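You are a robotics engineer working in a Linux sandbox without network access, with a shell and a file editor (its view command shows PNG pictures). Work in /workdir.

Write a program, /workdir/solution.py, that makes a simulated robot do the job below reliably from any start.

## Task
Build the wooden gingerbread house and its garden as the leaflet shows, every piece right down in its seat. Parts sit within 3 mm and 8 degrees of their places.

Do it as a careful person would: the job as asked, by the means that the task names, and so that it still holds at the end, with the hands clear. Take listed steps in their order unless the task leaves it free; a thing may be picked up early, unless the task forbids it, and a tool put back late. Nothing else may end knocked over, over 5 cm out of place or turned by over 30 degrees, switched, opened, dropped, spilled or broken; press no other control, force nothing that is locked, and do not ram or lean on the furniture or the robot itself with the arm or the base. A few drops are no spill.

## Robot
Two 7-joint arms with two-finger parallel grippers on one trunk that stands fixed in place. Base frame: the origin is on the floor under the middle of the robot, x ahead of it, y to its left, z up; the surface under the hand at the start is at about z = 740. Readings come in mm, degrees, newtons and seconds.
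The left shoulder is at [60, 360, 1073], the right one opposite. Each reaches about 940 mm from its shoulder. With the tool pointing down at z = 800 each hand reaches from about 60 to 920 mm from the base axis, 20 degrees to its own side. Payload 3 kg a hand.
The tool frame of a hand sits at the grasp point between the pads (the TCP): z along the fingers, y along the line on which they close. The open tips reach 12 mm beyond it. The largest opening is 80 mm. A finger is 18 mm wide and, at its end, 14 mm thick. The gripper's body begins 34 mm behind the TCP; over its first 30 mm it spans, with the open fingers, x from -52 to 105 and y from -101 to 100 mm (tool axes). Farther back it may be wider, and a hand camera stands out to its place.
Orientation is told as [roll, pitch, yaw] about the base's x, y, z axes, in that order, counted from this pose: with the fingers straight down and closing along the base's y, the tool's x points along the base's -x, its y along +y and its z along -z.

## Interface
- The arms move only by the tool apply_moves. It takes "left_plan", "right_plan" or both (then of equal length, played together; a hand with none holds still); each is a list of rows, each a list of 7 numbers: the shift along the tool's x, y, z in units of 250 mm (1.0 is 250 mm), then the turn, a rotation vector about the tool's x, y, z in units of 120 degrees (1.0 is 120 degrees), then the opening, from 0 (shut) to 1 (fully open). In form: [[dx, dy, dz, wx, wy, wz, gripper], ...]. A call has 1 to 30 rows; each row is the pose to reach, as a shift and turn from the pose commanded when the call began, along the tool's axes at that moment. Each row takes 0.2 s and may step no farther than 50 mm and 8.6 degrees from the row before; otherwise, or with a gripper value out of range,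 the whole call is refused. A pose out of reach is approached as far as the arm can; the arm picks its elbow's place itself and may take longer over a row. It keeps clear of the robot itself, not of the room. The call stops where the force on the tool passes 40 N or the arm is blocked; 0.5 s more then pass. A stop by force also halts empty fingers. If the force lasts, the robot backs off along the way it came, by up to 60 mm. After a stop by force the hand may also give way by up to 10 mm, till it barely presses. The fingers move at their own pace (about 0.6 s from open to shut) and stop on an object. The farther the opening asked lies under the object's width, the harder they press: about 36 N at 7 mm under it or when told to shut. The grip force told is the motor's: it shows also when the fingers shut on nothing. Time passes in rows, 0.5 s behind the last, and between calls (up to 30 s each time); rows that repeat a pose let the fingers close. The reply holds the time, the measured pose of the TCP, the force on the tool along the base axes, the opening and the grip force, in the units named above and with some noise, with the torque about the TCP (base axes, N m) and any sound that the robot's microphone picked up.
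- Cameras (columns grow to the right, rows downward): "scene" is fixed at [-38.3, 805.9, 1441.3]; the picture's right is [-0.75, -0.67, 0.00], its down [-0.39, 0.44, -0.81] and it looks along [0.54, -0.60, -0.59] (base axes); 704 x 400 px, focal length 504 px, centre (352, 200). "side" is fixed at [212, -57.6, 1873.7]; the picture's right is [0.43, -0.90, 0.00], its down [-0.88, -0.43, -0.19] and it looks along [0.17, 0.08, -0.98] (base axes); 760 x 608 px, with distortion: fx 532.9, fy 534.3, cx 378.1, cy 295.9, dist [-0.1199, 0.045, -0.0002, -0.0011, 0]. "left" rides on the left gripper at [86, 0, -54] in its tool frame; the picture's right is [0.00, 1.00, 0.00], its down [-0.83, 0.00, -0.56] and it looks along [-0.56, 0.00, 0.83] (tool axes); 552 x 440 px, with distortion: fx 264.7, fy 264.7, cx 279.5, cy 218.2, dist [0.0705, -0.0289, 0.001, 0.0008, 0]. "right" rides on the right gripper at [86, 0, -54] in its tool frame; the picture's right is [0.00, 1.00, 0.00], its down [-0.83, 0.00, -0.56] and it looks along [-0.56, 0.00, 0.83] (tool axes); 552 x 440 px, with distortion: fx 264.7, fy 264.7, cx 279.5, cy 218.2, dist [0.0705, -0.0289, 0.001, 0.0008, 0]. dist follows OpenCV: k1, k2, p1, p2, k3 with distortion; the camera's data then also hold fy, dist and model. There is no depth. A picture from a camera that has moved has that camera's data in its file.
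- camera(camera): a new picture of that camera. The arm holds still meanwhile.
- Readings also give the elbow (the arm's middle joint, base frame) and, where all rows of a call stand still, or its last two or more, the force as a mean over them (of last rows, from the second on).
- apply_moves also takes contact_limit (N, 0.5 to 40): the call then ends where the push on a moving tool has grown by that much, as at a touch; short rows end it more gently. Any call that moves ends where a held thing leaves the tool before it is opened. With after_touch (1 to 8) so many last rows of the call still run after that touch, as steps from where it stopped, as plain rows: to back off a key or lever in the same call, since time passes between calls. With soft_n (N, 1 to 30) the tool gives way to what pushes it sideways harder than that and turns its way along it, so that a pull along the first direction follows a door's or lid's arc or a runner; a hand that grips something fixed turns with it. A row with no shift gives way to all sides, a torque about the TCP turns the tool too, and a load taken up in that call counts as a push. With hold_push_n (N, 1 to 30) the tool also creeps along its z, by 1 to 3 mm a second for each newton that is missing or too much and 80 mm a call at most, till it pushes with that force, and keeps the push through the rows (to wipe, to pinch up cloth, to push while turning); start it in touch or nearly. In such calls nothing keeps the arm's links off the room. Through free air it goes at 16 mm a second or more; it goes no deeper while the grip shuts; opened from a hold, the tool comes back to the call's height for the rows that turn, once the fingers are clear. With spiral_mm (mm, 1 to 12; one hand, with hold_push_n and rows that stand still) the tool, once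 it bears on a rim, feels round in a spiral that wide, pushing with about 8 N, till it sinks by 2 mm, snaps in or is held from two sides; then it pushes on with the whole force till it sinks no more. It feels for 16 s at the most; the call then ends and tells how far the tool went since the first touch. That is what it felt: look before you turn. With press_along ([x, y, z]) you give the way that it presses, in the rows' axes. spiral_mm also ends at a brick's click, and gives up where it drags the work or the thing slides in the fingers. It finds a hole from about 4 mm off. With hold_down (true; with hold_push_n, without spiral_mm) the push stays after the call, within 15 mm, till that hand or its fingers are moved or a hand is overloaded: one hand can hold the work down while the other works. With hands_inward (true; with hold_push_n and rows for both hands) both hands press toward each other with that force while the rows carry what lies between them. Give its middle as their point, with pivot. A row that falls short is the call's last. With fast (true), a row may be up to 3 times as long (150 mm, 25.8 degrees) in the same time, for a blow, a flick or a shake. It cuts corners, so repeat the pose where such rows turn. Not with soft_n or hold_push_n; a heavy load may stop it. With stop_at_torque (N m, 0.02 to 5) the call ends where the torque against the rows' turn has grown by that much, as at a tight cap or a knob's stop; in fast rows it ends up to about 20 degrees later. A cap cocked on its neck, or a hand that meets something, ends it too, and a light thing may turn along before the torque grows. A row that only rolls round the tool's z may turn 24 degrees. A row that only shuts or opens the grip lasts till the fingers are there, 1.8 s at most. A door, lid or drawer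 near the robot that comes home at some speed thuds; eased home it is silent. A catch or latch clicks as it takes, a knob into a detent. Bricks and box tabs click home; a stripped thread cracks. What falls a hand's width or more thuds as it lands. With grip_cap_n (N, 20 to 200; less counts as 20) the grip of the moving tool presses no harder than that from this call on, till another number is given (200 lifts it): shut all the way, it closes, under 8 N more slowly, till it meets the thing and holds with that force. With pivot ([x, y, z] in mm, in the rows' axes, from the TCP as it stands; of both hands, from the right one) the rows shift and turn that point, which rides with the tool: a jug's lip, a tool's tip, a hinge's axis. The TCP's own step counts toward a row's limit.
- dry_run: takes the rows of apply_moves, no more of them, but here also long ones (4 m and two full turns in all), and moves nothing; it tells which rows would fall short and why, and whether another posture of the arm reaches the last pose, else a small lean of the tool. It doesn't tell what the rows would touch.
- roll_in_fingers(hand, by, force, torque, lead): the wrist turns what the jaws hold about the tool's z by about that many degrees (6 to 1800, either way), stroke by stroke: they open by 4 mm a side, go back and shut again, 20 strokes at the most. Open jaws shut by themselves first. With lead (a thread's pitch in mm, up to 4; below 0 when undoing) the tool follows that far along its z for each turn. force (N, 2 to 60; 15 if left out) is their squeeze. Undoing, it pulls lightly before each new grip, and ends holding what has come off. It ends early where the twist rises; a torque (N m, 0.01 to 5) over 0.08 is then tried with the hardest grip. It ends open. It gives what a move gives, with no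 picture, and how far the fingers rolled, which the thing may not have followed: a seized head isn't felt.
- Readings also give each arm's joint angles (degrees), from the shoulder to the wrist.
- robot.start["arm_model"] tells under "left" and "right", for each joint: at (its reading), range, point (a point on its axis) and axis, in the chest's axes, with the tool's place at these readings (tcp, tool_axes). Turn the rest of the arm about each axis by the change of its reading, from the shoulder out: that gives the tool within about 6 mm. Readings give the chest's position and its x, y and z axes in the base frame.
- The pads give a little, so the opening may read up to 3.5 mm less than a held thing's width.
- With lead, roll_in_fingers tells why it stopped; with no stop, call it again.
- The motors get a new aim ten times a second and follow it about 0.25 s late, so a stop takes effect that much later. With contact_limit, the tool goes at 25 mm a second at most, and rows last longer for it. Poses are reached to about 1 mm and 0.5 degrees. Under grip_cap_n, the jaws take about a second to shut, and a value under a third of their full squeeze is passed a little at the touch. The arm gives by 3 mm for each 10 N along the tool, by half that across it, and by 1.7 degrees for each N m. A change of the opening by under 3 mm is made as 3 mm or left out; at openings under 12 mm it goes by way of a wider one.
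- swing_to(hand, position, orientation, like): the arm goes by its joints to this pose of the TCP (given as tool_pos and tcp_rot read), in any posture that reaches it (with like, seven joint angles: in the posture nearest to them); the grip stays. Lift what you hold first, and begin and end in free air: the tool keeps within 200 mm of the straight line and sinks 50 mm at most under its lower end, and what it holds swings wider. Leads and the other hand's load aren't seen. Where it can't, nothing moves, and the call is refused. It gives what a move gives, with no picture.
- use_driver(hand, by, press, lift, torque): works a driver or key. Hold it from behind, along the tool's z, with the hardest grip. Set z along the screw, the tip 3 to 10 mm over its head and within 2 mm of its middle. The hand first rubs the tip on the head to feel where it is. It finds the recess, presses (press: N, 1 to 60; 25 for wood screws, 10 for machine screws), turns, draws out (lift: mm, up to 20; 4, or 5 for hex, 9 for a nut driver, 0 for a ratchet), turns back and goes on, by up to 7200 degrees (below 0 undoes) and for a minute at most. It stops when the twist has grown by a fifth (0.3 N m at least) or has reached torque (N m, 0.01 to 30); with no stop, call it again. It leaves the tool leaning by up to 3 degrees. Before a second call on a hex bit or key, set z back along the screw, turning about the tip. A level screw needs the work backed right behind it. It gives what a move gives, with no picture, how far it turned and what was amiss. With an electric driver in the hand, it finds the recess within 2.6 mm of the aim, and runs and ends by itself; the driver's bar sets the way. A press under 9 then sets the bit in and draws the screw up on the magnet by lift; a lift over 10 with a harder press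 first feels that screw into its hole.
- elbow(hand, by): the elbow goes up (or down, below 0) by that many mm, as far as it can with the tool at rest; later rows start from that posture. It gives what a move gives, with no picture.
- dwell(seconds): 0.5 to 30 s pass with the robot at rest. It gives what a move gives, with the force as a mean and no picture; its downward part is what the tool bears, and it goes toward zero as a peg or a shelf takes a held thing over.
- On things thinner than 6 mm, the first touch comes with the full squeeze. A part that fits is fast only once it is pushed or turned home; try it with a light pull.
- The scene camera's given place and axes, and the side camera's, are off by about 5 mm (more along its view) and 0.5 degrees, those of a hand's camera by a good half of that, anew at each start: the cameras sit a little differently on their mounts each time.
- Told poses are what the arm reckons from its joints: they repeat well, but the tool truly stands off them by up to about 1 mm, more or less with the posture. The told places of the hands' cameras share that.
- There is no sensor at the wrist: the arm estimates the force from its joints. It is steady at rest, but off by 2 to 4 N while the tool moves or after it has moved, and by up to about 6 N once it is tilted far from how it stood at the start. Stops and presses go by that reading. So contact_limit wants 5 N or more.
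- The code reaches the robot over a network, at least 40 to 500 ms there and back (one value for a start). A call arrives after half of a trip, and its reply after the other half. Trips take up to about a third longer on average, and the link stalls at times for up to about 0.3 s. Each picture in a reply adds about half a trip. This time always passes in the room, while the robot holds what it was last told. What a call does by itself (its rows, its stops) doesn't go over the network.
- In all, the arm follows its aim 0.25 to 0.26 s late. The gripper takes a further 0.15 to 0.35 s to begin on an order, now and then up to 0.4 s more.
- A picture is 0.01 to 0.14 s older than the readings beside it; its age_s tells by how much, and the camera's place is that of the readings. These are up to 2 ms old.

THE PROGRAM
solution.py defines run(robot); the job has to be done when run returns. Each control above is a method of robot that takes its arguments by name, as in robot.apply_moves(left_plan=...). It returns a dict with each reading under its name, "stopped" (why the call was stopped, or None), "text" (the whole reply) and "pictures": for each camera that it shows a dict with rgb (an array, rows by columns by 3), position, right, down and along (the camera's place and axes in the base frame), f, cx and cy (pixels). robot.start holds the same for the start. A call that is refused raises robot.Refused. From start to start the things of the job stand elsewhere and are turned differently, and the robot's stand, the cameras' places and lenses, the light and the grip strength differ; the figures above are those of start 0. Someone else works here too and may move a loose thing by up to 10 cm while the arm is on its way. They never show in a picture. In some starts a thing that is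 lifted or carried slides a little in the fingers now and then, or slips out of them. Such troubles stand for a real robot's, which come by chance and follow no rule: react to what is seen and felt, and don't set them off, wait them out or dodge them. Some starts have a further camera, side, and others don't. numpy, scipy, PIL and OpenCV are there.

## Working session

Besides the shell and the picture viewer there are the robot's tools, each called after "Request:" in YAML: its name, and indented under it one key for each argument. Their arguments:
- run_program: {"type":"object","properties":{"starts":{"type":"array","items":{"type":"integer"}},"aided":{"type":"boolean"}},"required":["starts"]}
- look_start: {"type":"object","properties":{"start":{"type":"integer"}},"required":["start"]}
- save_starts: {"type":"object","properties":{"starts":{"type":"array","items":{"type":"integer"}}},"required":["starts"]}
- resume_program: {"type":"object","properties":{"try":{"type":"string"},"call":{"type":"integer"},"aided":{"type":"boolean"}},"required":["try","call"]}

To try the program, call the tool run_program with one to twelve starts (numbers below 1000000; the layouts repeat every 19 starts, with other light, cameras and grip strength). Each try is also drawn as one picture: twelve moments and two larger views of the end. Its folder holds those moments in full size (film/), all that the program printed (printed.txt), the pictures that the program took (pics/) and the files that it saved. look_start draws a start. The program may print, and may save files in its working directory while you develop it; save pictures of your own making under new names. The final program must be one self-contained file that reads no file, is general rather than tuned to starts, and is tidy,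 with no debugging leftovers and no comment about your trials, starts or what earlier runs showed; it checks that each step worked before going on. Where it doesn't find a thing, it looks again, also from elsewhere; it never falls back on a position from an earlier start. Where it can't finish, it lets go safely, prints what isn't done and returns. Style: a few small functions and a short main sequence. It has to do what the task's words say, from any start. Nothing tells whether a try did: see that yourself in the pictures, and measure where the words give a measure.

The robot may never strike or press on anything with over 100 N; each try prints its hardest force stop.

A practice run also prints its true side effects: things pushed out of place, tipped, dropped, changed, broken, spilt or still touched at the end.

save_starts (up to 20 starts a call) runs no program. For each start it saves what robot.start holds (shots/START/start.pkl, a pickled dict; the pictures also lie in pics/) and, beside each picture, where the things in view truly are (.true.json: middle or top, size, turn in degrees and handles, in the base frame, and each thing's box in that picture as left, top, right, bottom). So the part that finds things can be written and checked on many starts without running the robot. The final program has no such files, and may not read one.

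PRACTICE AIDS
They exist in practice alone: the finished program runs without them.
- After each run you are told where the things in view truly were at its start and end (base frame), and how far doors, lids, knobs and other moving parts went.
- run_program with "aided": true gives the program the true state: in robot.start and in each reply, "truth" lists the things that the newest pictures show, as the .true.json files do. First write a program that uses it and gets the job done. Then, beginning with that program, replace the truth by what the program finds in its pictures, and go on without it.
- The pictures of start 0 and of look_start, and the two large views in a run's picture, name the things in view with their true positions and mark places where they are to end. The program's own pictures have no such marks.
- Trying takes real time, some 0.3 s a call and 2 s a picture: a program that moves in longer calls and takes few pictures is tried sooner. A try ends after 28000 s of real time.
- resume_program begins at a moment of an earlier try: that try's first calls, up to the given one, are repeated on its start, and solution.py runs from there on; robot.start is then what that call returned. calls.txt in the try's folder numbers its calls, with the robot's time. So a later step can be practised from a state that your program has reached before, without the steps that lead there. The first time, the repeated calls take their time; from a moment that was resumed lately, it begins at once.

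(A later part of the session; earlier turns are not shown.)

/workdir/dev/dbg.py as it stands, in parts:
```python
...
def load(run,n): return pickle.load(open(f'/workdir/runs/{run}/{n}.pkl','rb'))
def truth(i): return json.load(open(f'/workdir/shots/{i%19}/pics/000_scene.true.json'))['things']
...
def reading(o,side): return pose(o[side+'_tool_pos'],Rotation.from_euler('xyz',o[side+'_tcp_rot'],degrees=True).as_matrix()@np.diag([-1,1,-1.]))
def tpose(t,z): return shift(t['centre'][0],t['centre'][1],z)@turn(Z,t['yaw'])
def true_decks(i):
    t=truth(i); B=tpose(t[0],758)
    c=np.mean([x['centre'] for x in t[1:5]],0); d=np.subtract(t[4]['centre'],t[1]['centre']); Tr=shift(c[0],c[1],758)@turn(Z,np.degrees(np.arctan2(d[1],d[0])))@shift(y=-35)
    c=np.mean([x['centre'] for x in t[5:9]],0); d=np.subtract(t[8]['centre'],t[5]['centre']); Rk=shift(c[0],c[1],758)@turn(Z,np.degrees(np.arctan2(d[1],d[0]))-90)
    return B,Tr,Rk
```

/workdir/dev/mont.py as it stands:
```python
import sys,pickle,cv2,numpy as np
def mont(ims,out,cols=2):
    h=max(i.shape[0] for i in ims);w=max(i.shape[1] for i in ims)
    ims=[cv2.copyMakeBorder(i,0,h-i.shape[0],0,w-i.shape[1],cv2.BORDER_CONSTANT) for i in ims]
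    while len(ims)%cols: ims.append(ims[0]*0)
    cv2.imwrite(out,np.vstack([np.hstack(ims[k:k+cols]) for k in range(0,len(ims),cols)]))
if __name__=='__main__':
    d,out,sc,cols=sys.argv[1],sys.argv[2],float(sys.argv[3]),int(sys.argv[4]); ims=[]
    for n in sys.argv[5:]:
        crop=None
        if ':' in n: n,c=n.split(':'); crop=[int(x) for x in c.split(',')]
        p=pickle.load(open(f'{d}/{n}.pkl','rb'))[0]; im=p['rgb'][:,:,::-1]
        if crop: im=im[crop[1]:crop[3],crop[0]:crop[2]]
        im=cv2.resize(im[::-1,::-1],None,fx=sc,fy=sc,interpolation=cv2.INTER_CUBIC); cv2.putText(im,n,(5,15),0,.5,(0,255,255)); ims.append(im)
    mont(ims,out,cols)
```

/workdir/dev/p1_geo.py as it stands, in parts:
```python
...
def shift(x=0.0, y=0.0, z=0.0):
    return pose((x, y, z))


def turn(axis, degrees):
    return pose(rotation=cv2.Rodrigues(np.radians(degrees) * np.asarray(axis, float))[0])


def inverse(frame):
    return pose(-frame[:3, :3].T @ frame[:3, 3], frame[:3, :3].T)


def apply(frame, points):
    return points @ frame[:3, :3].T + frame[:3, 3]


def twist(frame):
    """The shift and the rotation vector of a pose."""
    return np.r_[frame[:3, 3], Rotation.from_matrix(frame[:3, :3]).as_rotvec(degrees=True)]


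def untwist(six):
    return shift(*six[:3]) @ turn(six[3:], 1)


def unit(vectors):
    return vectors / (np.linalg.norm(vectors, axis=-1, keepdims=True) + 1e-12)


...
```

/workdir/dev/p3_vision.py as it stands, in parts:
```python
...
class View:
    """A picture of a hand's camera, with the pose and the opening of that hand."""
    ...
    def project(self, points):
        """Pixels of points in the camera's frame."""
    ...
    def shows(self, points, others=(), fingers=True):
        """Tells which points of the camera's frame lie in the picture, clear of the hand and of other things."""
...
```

View /workdir/start0/pics/000_scene.png

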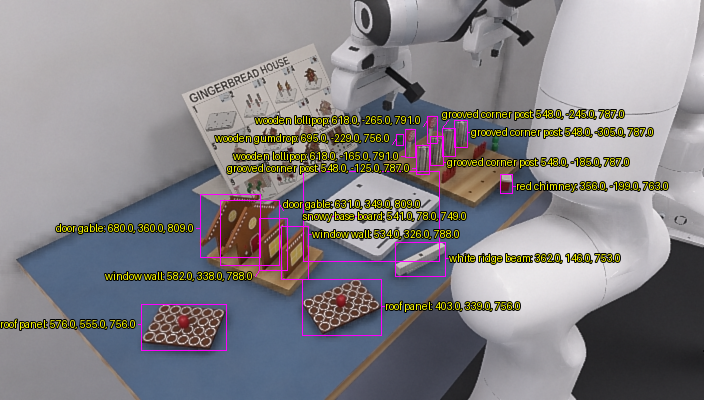

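View /workdir/start0/pics/000_left.png

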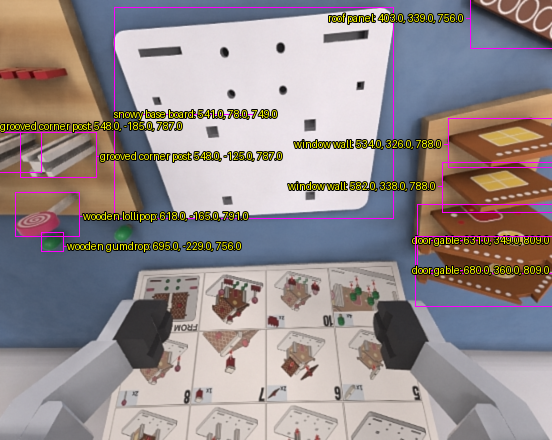

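```bash
cd /workdir/dev; python mont.py ../runs/004_start0 ../pics/a.png 0.62 3 post_grip lolly_own fence_own chim_own gum_own wall_own gable_own beam_own roof_grip; cat ../runs/004_start0/solution.py | tail -45; cat ../runs/004_start0/printed.txt | cut -c1-220 | head -70
```

```text
            r=np.array(rows[-1]); s.p=s.p+s.R@r[:3]*250; s.R=s.R@Rot.from_rotvec(r[3:6]*120,degrees=True).as_matrix()
            if s.last['stopped'] or 'out of reach' in s.last['text']:
                print('STOP',s.last['stopped'],[l for l in s.last['text'].split(chr(10)) if 'reach' in l]); s.sync(); return s.last
            if done: return s.last
    def cam_to(s,c,R): return s.go(np.array(c)-R@np.array([86,0,-54.]),R)
    def shot(s,name):
        o=s.r.camera(camera=s.side); pic=o['pictures'][s.side]
        pickle.dump((pic,{k:v for k,v in o.items() if k!='pictures'}),open(name+'.pkl','wb')); return pic

def look(A,target,dist,pitch,yaw,name,up=True):
    R=Rot.from_euler('z',yaw,degrees=True).as_matrix()@rot(0,pitch,0); al=R@np.array([-0.56,0,0.83])
    c=np.array(target,float)-al*dist; p=c-R@np.array([86,0,-54.])
    if up:
        A.go([A.p[0],A.p[1],max(A.p[2],930)]); A.go([p[0],p[1],max(p[2],930)],R)
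    A.go(p,R,hold=2); A.shot(name); print(name,np.round(A.p-A.meas()[0],1),np.round(p),A.last[A.side+'_joint angles'],[l for l in A.last['text'].split(chr(10)) if 'allow' in l])
def show(A,O,name,p,yaw,drop,g0=0.5,dist=170):
    R=rot(0,0,yaw); p=np.array(p,float); sg=1 if O.side=='left' else -1
    A.go([p[0],p[1],950],R,g=g0); A.go(p+[0,0,30],hold=2); A.shot(name+'_pre'); A.go(p,step=10,hold=2)
    r=A.go(p,g=0,hold=5,grip_cap_n=30); print(name,'grip',r[A.side+'_width'],r[A.side+'_grip_force'],r[A.side+'_ft_force'],list(r['pictures']),np.round(A.meas()[0]-p,1)); A.shot(name+'_grip')
    A.go(p+[0,0,30],step=8); A.go([p[0],p[1],980]); P=np.array([520,-60*sg,1000.])
    A.go(P,rot(0,0,0),hold=2); A.shot(name+'_own')
    A.go(P,rot(0,0,-90*sg))
    Ro=Rot.from_euler('z',-90*sg,degrees=True).as_matrix()@rot(0,-50,0); al=Ro@np.array([-0.56,0,0.83])
    O.cam_to(P-[0,0,drop]-al*dist,Ro); O.go(O.p,hold=2); O.shot(name+'_a')
    O.go(O.p-al*90); A.go(P,rot(0,0,0),hold=2); O.go(O.p+al*55,hold=2);O.shot(name+'_b')
    O.go(O.p-al*120)
    A.go([p[0],p[1],980],R); A.go(p+[0,0,30]); r=A.go(p+[0,0,0.5],step=5,contact_limit=10); print(name,'back',r['stopped'],np.round(A.meas()[0]-p,1))
    A.go(A.p,g=g0,hold=4); A.go([p[0],p[1],950])
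def run(robot):
    L=Arm(robot,'left'); Q=Arm(robot,'right')
    L.go([520,300,1020],Rot.from_euler('z',-90,degrees=True).as_matrix()@rot(0,-50,0))
    for k,(y,pi) in enumerate([(0,0),(-90,0),(90,0)]):
        Q.go([520,-60,1000],rot(0,0,y),hold=2); L.shot(f'hand{k}')
    Q.go([520,-200,1000],rot())
    show(Q,L,'post',[548,-185,815],0,45)
    show(Q,L,'lolly',[618,-265,820],90,40)
    show(Q,L,'fence',[478,-285,780],90,20,g0=.3)
    show(Q,L,'chim',[356,-199,772],31,20,g0=.6)
    show(Q,L,'gum',[695,-229,764],0,20)
    L.go([520,300,1020],rot())
    Q.go([520,-300,1020],Rot.from_euler('z',90,degrees=True).as_matrix()@rot(0,-50,0))
    show(L,Q,'wall',[534,326,818],-77,40,g0=.3)
    show(L,Q,'gable',[631,349,853],-77,55,g0=.3,dist=220)
    show(L,Q,'beam',[362,146,760],76,15,g0=.5,dist=190)
    show(L,Q,'roof',[403,339,762],-19,15,g0=.5,dist=190)
post grip 19.8 29.2 [1.3, -1.3, 1.5] [] [-0.2 -0.2  0. ]
STOP stopped in row 3 (right hand): the held thing left the tool; the commanded pose is now the measured one []
post back None [0.3 0.1 0.4]
lolly grip 9.6 28.6 [2.0, -0.4, 1.8] [] [-0.2 -0.1  0. ]
lolly back None [ 0.2 -0.5  0.2]
fence grip 5.7 34.0 [-9.0, -1.5, 28.1] [] [1.  0.8 9.8]
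STOP stopped in row 5 (right hand): the force on the tool changed by as much as was asked; the commanded pose now lies on the row's line, as far along as the tool got []
fence back stopped in row 5 (right hand): the force on the tool changed by as much as was asked; the commanded pose now lies on the row's line, as far along as the tool got [ 0.8 -0.4 13.6]
chim grip 19.5 28.8 [1.4, -0.9, 0.1] [] [ 0.2  0.7 -0.3]
STOP stopped in row 6 (right hand): the force on the tool changed by as much as was asked; the commanded pose now lies on the row's line, as far along as the tool got []
chim back stopped in row 6 (right hand): the force on the tool changed by as much as was asked; the commanded pose now lies on the row's line, as far along as the tool got [0.  1.2 1.6]
gum grip 16.9 25.1 [0.8, -0.8, 2.2] [] [-0.7 -0.9  1.3]
gum back None [-0.3 -0.7  1.5]
wall grip 5.5 36.3 [2.8, 0.3, -0.7] [] [-0.4 -0.2 -1.1]
STOP stopped in row 5 (left hand): the force on the tool changed by as much as was asked; the commanded pose now lies on the row's line, as far along as the tool got []
wall back stopped in row 5 (left hand): the force on the tool changed by as much as was asked; the commanded pose now lies on the row's line, as far along as the tool got [-0.2 -0.3 12.9]
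gable grip 5.7 35.6 [0.3, 0.3, 1.0] [] [-0.4  0.4  0.5]
STOP None ['left hand out of reach, approached as far as the arm can: row 12 (row 12: joint 1, 7 at its end (1 is at the shoulder); short by 2.0 mm and 9.0 degrees)']
STOP stopped in row 5 (left hand): the force on the tool changed by as much as was asked; the commanded pose now lies on the row's line, as far along as the tool got []
gable back stopped in row 5 (left hand): the force on the tool changed by as much as was asked; the commanded pose now lies on the row's line, as far along as the tool got [ 1.6 -0.3 13.5]
beam grip 13.8 29.6 [0.2, -1.1, -0.1] [] [-0.5 -0.4 -0.2]
beam back None [-0.3 -0.3  0.4]
STOP stopped in row 5 (left hand): the force on the tool passed its limit at 40 N (the readings are from after the stop); the commanded pose is now the measured one []
STOP stopped in row 2 (left hand): the force on the tool passed its limit at 40 N (the readings are from after the stop); the commanded pose is now the measured one []
roof grip 31.7 0.1 [2.7, -1.0, -0.2] [] [-0.7  0.   2.3]
STOP stopped in row 3 (left hand): the force on the tool changed by as much as was asked; the commanded pose now lies on the row's line, as far along as the tool got []
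roof back stopped in row 3 (left hand): the force on the tool changed by as much as was asked; the commanded pose now lies on the row's line, as far along as the tool got [-0.3  0.2 23.1]
```

View /workdir/pics/a.png

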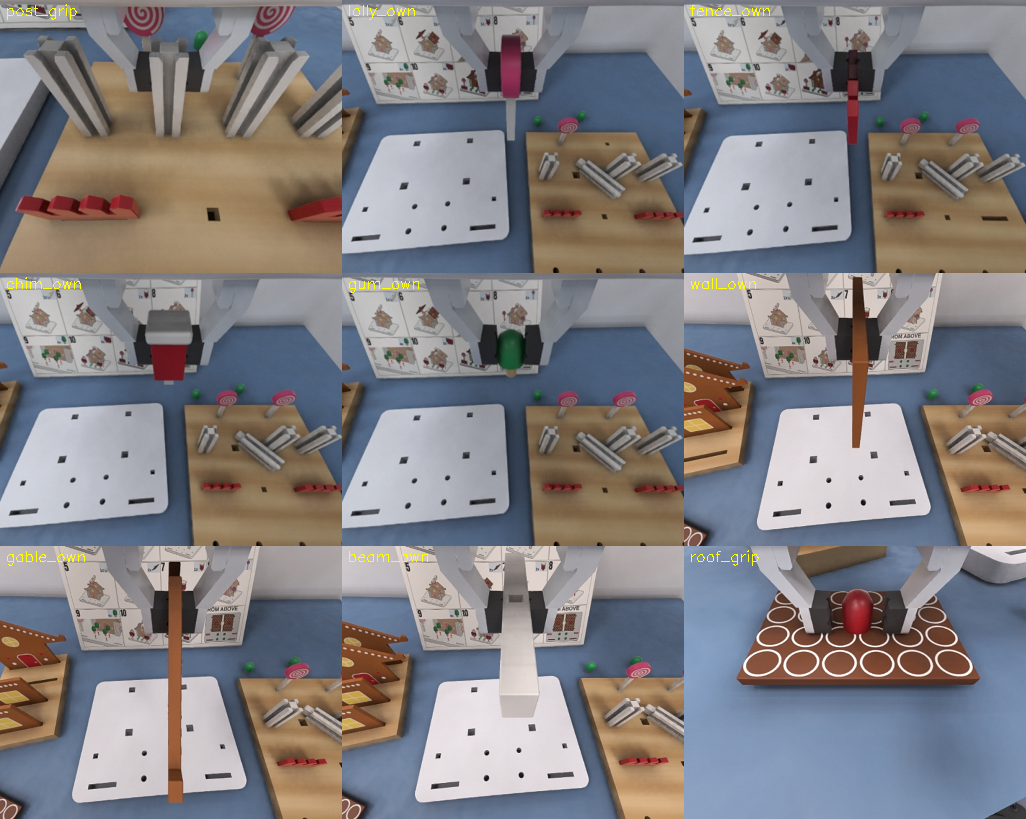

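```bash
cd /workdir/dev; cat > t1.py <<'E'
from dbg import *
ims=[]
for i,sd in((0,'left'),(3,'right'),(8,'left')):
    ps=[p for s,p,o in load(f'005_start{i}','survey') if s==sd]
    m=np.mean([p['rgb'] for p in ps],0)
    m=(255*(m/255)**0.6).astype(np.uint8)
    c=m[285:385,100:200,::-1]; c=cv2.resize(c,None,fx=4,fy=4,interpolation=cv2.INTER_CUBIC); ims.append(c)
mont(ims,'../pics/a.png',3)
E
python t1.py
```

```text
(no output)
```

View /workdir/pics/a.png

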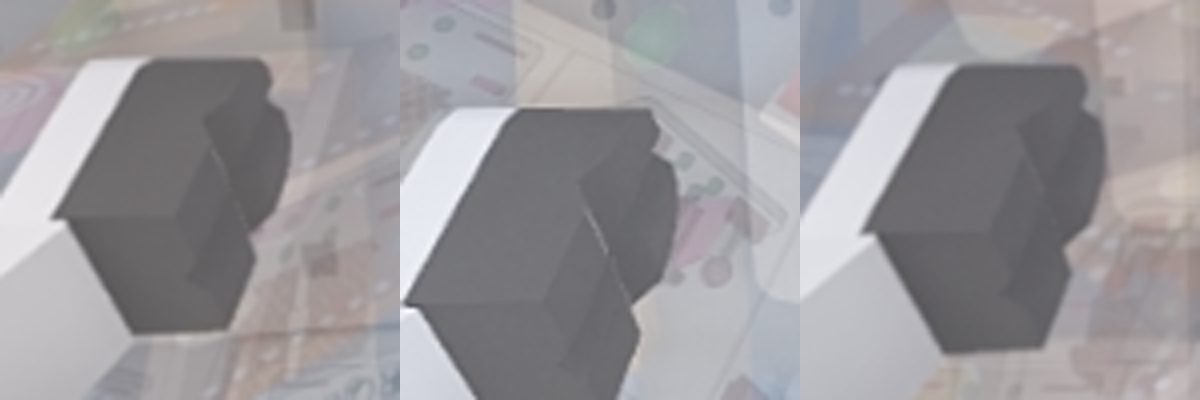

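```bash
cd /workdir/dev; cat > t2.py <<'E'
from dbg import *
cal=pickle.load(open('cal0.pkl','rb'))
names='BLUE WHITE WOOD BROWN RED PINK GREEN YELLOW'.split()
for t in truth(0): print({k:v for k,v in t.items() if k in('name','centre','size','yaw','tilt')})
def chroma(rgb):
    l=np.log(rgb.astype(np.float32)+12); return np.stack([l[...,0]-l[...,1],l[...,2]-l[...,1],l.mean(-1)],-1)
allv={}
for i in (0,3,5,8,14,17):
    B,Tr,Rk=true_decks(i); t=truth(i)
    items=[('board',B),('tray',Tr),('rack',Rk)]+[(k,Tr@s) for k in('post','lollipop','fence') for s in TRAY_SEATS[k]]+[(k,Rk@shift(z=-13)@s) for k in RACK_SEATS for s in RACK_SEATS[k]]
    items+=[('beam',tpose(t[9],746)@turn(Z,0)),('roof',tpose(t[10],746)),('roof',tpose(t[11],746)),('gumdrop',tpose(t[15],752))]
    for sd in('left','right'):
        vs=[View(p,untwist(cal[i,sd])@MOUNT,80) for s,p,o in load(f'005_start{i}','survey') if s==sd]
        c=np.concatenate([chroma(v.image[:300:4,::4]).reshape(-1,3) for v in vs]); 
        tab=np.median(c[c[:,1]-c[:,0]>0.25],0); print(i,sd,tab,(c[:,1]-c[:,0]>0.25).mean())
        for v in vs:
            for k,f in items:
                s=SHAPES[k]; P=apply(inverse(v.camera)@f,s.points); eye=(inverse(f)@v.camera)[:3,3]
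                ok=(dot(unit(eye-s.points),s.normals)>.3)&v.shows(P,[(SHAPES[a],b) for a,b in items])
                if ok.sum()<3: continue
                px=v.project(P[ok]).round().astype(int); cc=chroma(v.image[px[:,1],px[:,0]])-tab
                for col in set(s.colours[ok]): allv.setdefault((k,names[col]),[]).append(cc[s.colours[ok]==col])
for k,v in allv.items():
    v=np.concatenate(v); print(k,len(v),*[np.percentile(v[:,j],[15,50,85]) for j in range(3)])
E
python t2.py
```

```text
{'name': 'snowy base board', 'centre': [541.0, 78.0, 749.0], 'size': [260.0, 210.0, 18.0], 'yaw': -86.0, 'tilt': 0}
{'name': 'grooved corner post', 'centre': [548.0, -125.0, 787.0], 'size': [20.0, 20.0, 82.0], 'yaw': -90.0, 'tilt': 0}
{'name': 'grooved corner post', 'centre': [548.0, -185.0, 787.0], 'size': [20.0, 20.0, 82.0], 'yaw': -90.0, 'tilt': 0}
{'name': 'grooved corner post', 'centre': [548.0, -245.0, 787.0], 'size': [20.0, 20.0, 82.0], 'yaw': -90.0, 'tilt': 0}
{'name': 'grooved corner post', 'centre': [548.0, -305.0, 787.0], 'size': [20.0, 20.0, 82.0], 'yaw': -90.0, 'tilt': 0}
{'name': 'window wall', 'centre': [534.0, 326.0, 788.0], 'size': [79.0, 6.0, 86.0], 'yaw': -77.0, 'tilt': 0}
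{'name': 'window wall', 'centre': [582.0, 338.0, 788.0], 'size': [79.0, 6.0, 86.0], 'yaw': -77.0, 'tilt': 0}
{'name': 'door gable', 'centre': [631.0, 349.0, 809.0], 'size': [180.0, 6.0, 128.0], 'yaw': -77.0, 'tilt': 0}
{'name': 'door gable', 'centre': [680.0, 360.0, 809.0], 'size': [180.0, 6.0, 128.0], 'yaw': -77.0, 'tilt': 0}
{'name': 'white ridge beam', 'centre': [362.0, 146.0, 753.0], 'size': [14.0, 120.0, 26.0], 'yaw': -14.0, 'tilt': 0}
{'name': 'roof panel', 'centre': [403.0, 339.0, 756.0], 'size': [84.0, 120.0, 32.0], 'yaw': -19.0, 'tilt': 0}
{'name': 'roof panel', 'centre': [576.0, 555.0, 756.0], 'size': [84.0, 120.0, 32.0], 'yaw': -56.0, 'tilt': 0}
{'name': 'red chimney', 'centre': [356.0, -199.0, 763.0], 'size': [24.0, 24.0, 46.0], 'yaw': -59.0, 'tilt': 0}
{'name': 'wooden lollipop', 'centre': [618.0, -165.0, 791.0], 'size': [34.0, 10.0, 92.0], 'yaw': -90.0, 'tilt': 0}
{'name': 'wooden lollipop', 'centre': [618.0, -265.0, 791.0], 'size': [34.0, 10.0, 92.0], 'yaw': -90.0, 'tilt': 0}
{'name': 'wooden gumdrop', 'centre': [695.0, -229.0, 756.0], 'size': [18.0, 18.0, 32.0], 'yaw': -172.0, 'tilt': 0}
0 left [-0.14  0.18  4.9 ] 0.42332367149758454
0 right [-0.19  0.21  4.76] 0.36183574879227054
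3 left [-0.17  0.22  4.95] 0.32023188405797104
3 right [-0.18  0.21  4.96] 0.31029951690821256
5 left [-0.18  0.22  4.84] 0.4546280193236715
5 right [-0.16  0.22  4.81] 0.3841352657004831
8 left [-0.16  0.21  4.9 ] 0.41344927536231885
8 right [-0.17  0.2   4.88] 0.34251207729468597
14 left [-0.11  0.2   5.01] 0.7909565217391304
14 right [-0.18  0.21  4.87] 0.2554589371980676
17 left [-0.15  0.18  4.83] 0.3313816425120773
17 right [-0.16  0.16  5.02] 0.30983574879227055
('board', 'WHITE') 51875 [0.16 0.17 0.18] [-0.17 -0.17 -0.16] [0.36 0.51 0.59]
('tray', 'WOOD') 49617 [0.33 0.35 0.38] [-0.5  -0.46 -0.42] [-0.09  0.12  0.26]
('rack', 'WOOD') 11523 [0.31 0.37 0.41] [-0.5  -0.45 -0.4 ] [-0.47 -0.15  0.08]
('post', 'WHITE') 11961 [0.2  0.23 0.28] [-0.3  -0.25 -0.22] [-0.29  0.1   0.36]
('lollipop', 'WHITE') 2078 [0.24 0.28 0.35] [-0.36 -0.28 -0.23] [-0.08  0.09  0.24]
('lollipop', 'PINK') 4756 [0.48 0.6  1.05] [-0.16 -0.08  0.18] [-0.13  0.05  0.2 ]
('fence', 'RED') 7828 [0.62 1.   1.17] [-0.41 -0.33 -0.23] [-0.81 -0.59 -0.27]
('wall', 'BROWN') 9302 [0.33 0.54 0.64] [-0.69 -0.62 -0.5 ] [-0.69 -0.39  0.02]
('gable', 'BROWN') 16574 [0.47 0.62 0.65] [-0.69 -0.62 -0.37] [-0.85 -0.59 -0.3 ]
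('beam', 'WHITE') 5795 [0.14 0.18 0.19] [-0.21 -0.19 -0.15] [-0.11  0.43  0.58]
('roof', 'BROWN') 24737 [0.28 0.36 0.51] [-0.35 -0.27 -0.23] [-0.44 -0.15  0.18]
('roof', 'RED') 959 [0.77 1.15 1.32] [-0.22 -0.11 -0.07] [-0.93 -0.61 -0.29]
('gumdrop', 'WOOD') 89 [-0.16  0.03  0.13] [-0.4  -0.27 -0.14] [-0.86 -0.66 -0.48]
('gumdrop', 'GREEN') 1771 [-0.66 -0.53 -0.26] [-0.63 -0.57 -0.35] [-0.7  -0.42 -0.23]
```

```bash
cd /workdir/dev; cut -c1-260 ../runs/005_start0/printed.txt | tail -22; cat > t3.py <<'E'
from dbg import *
for i in (0,3):
  for s,p,o in load(f'005_start{i}','survey'):
    v=View(p,MOUNT,80); print(i,s,twist(inverse(reading(o,s))@v.tool), p.get('age_s'))
st=pickle.load(open('../shots/0/start.pkl','rb')); print(st['arm_model']); print(st.keys()); print({k:v for k,v in st['pictures']['left'].items() if k!='rgb'})
E
python t3.py
```

```text
2.8000000000000043 t: 38.1
left_tool_pos: [549.8, 199.9, 950.1]
left_tcp_rot: [-0.3, 0.1, -89.9]
left_ft_force: [1.6, 0.1, -3.3]
left_wrist_torque: [0.03, 0.27, -0.05]
left_width: 80.1
left_grip_force: 0.1
left_joint angles: [71.0, 7.2, -53.1, 132.5, 8.2, 43.8, -77.7]
left_elbow: [151.1, 298.1, 1380.0]
right_tool_pos: [479.8, -519.8, 1048.2]
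right
(0, 0, 0) [ 0.  -0.1 -0.1] [ 0.  -0.1 -0.1] [-0.3, 0.2, -89.9] [1.5, -0.2, -3.7] 40.2
(0.3, 0, 0) [ 0.  -0.1 -0.1] [ 0.  -0.1 -0.1] [-0.3, 0.2, -89.9] [1.5, -0.3, -3.7] 42.3
(0.6, 0, 0) [0.7 0.4 0.1] [0.7 0.3 0.1] [0.0, -0.2, -89.9] [1.7, -0.9, -1.9] 44.5
(0.6, 0.3, 0) [0.7 0.3 0.1] [0.7 0.3 0.1] [0.0, -0.2, -89.9] [1.7, -0.8, -2.1] 46.7
(0.6, 0.6, 0) [0.7 0.3 0.1] [0.7 0.3 0.1] [0.0, -0.2, -89.9] [1.6, -0.9, -2.0] 48.8
(0, 0, 0) [0.7 0.3 0.1] [0.7 0.3 0.1] [0.0, -0.2, -89.9] [1.8, -0.9, -1.9] 50.9
(-0.3, 0, 0) [-0.2  0.2  0. ] [-0.2  0.4  0. ] [0.0, -0.2, -89.9] [2.6, -1.4, -2.1] 53.0
(0, 0, -3) [-0.1  0.2 -2.8] [ 0.   0.2 -2.7] [0.0, -0.2, -89.9] [1.3, -2.0, 0.1] 55.1
(0, 0, -6) [-0.2  0.  -6.2] [-0.1  0.  -6.1] [0.0, -0.2, -89.9] [1.3, 0.3, 1.8] 57.2
(1, 1, -6) [ 1.3  1.1 -6.1] [ 1.2  1.  -6.1] [0.0, -0.2, -89.9] [1.4, -0.7, 0.7] 59.4
(0, 0, -26) [  0.2   0.7 -26.1] [  0.2   0.5 -26.3] [0.0, -0.2, -89.9] [-0.6, -1.9, -0.1] 61.5
0 left [ 0.03  1.06 -0.01 -0.01 -0.01  0.04] 0.09
0 left [ 0.46  0.2   0.32 -0.05  0.02  0.01] 0.075
0 left [ 0.08  0.36  0.36 -0.05 -0.01  0.07] 0.092
0 left [-0.11  1.05 -0.02 -0.01  0.05  0.06] 0.102
0 left [-0.1   0.67 -0.03 -0.02  0.03  0.09] 0.072
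0 right [ 0.9  -0.32 -0.46  0.04  0.05 -0.02] 0.079
0 right [ 0.94 -0.54 -0.89  0.    0.01  0.02] 0.073
0 right [ 0.6  -0.12 -1.12  0.11 -0.04 -0.05] 0.093
0 right [ 0.92 -0.34 -0.23 -0.06  0.07  0.07] 0.093
0 right [ 0.77 -0.5  -0.51 -0.02  0.05  0.01] 0.069
3 left [ 0.39  0.92  0.17  0.01  0.02 -0.09] 0.041
3 left [ 0.69  0.85  0.51 -0.02 -0.02 -0.07] 0.039
3 left [ 0.14  0.68  0.29 -0.05 -0.   -0.06] 0.045
3 left [ 0.06  1.37 -0.24 -0.03 -0.02 -0.01] 0.034
3 left [ 0.37  0.5  -0.18 -0.02  0.02 -0.05] 0.031
3 right [ 0.65 -0.89 -1.01  0.01  0.03 -0.08] 0.044
3 right [ 1.35 -0.3  -0.82 -0.01 -0.    0.  ] 0.051
3 right [ 0.74 -0.02 -0.76  0.04  0.07 -0.09] 0.024
3 right [ 0.98 -0.33 -0.64  0.    0.05 -0.06] 0.047
3 right [ 0.93 -0.72 -0.72 -0.05 -0.   -0.09] 0.037
{'left': {'at': [21.78, 3.04, 7.43, 124.59, -0.52, 52.3, 29.48], 'range': [[-164.0, 164.0], [-99.0, 99.0], [-164.0, 164.0], [6.0, 174.0], [-164.0, 164.0], [-33.0, 179.0], [-209.0, 119.0]], 'point': [[60.0, 360.0, 0.0], [60.0, 360.0, 0.0], [75.5, 353.8, 315.6], [147.5, 313.6, 311.2], [456.4, 139.6, 142.3], [456.4, 139.6, 142.3], [533.1, 96.2, 35.4]], 'axis': [[0.0, 0.0, -1.0], [0.371, 0.9286, 0.0], [-0.0492, 0.0197, -0.9986], [0.4878, 0.8729, -0.0069], [-0.6895, 0.3901, 0.6102], [0.4927, 0.8702, 0.0003], [-0.0016, 0.0006, 1.0]], 'slides': [False, False, False, False, False, False, False], 'tcp': [533.3, 96.1, -64.6], 'tool_axes': [[-1.0, 0.0006, -0.0016], [0.0006, 1.0, -0.0006], [0.0016, -0.0006, -1.0]]}, 'right': {'at': [-0.71, -6.58, 0.71, 138.37, 0.12, 48.19, -0.15], 'range': [[-164.0, 164.0], [-99.0, 99.0], [-164.0, 164.0], [6.0, 174.0], [-164.0, 164.0], [-33.0, 179.0], [-209.0, 119.0]], 'point': [[60.0, -360.0, 0.0], [60.0, -360.0, 0.0], [23.8, -359.6, 313.9], [105.7, -359.5, 323.4], [447.0, -359.8, 129.0],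 [447.0, -359.8, 129.0], [535.1, -360.0, 22.0]], 'axis': [[0.0, 0.0, 1.0], [0.0124, 0.9999, 0.0], [-0.1146, 0.0014, 0.9934], [0.0001, 1.0, -0.0014], [0.7456, -0.001, -0.6664], [0.0014, 1.0, 0.0001], [0.0003, 0.0001, -1.0]], 'slides': [False, False, False, False, False, False, False], 'tcp': [535.1, -359.9, -78.0], 'tool_axes': [[-1.0, -0.0013, -0.0003], [-0.0013, 1.0, 0.0001], [0.0003, 0.0001, -1.0]]}}
dict_keys(['stopped', 'text', 't', 'left_tool_pos', 'left_tcp_rot', 'left_ft_force', 'left_wrist_torque', 'left_width', 'left_grip_force', 'left_joint angles', 'left_elbow', 'right_tool_pos', 'right_tcp_rot', 'right_ft_force', 'right_wrist_torque', 'right_width', 'right_grip_force', 'right_joint angles', 'right_elbow', 'chest position', 'chest axes', 'pictures', 'arm_model'])
{'position': array([ 447. ,   97.2, 1062.1]), 'right': array([ 0.,  1., -0.]), 'down': array([ 0.83, -0.  ,  0.56]), 'along': array([ 0.56, -0.  , -0.83]), 'f': 264.7, 'cx': 279.5, 'cy': 218.2, 'fy': 264.7, 'dist': array([ 0.07, -0.03,  0.  ,  0.  ,  0.  ]), 'model': 'radial', 'age_s': 0.086}
```

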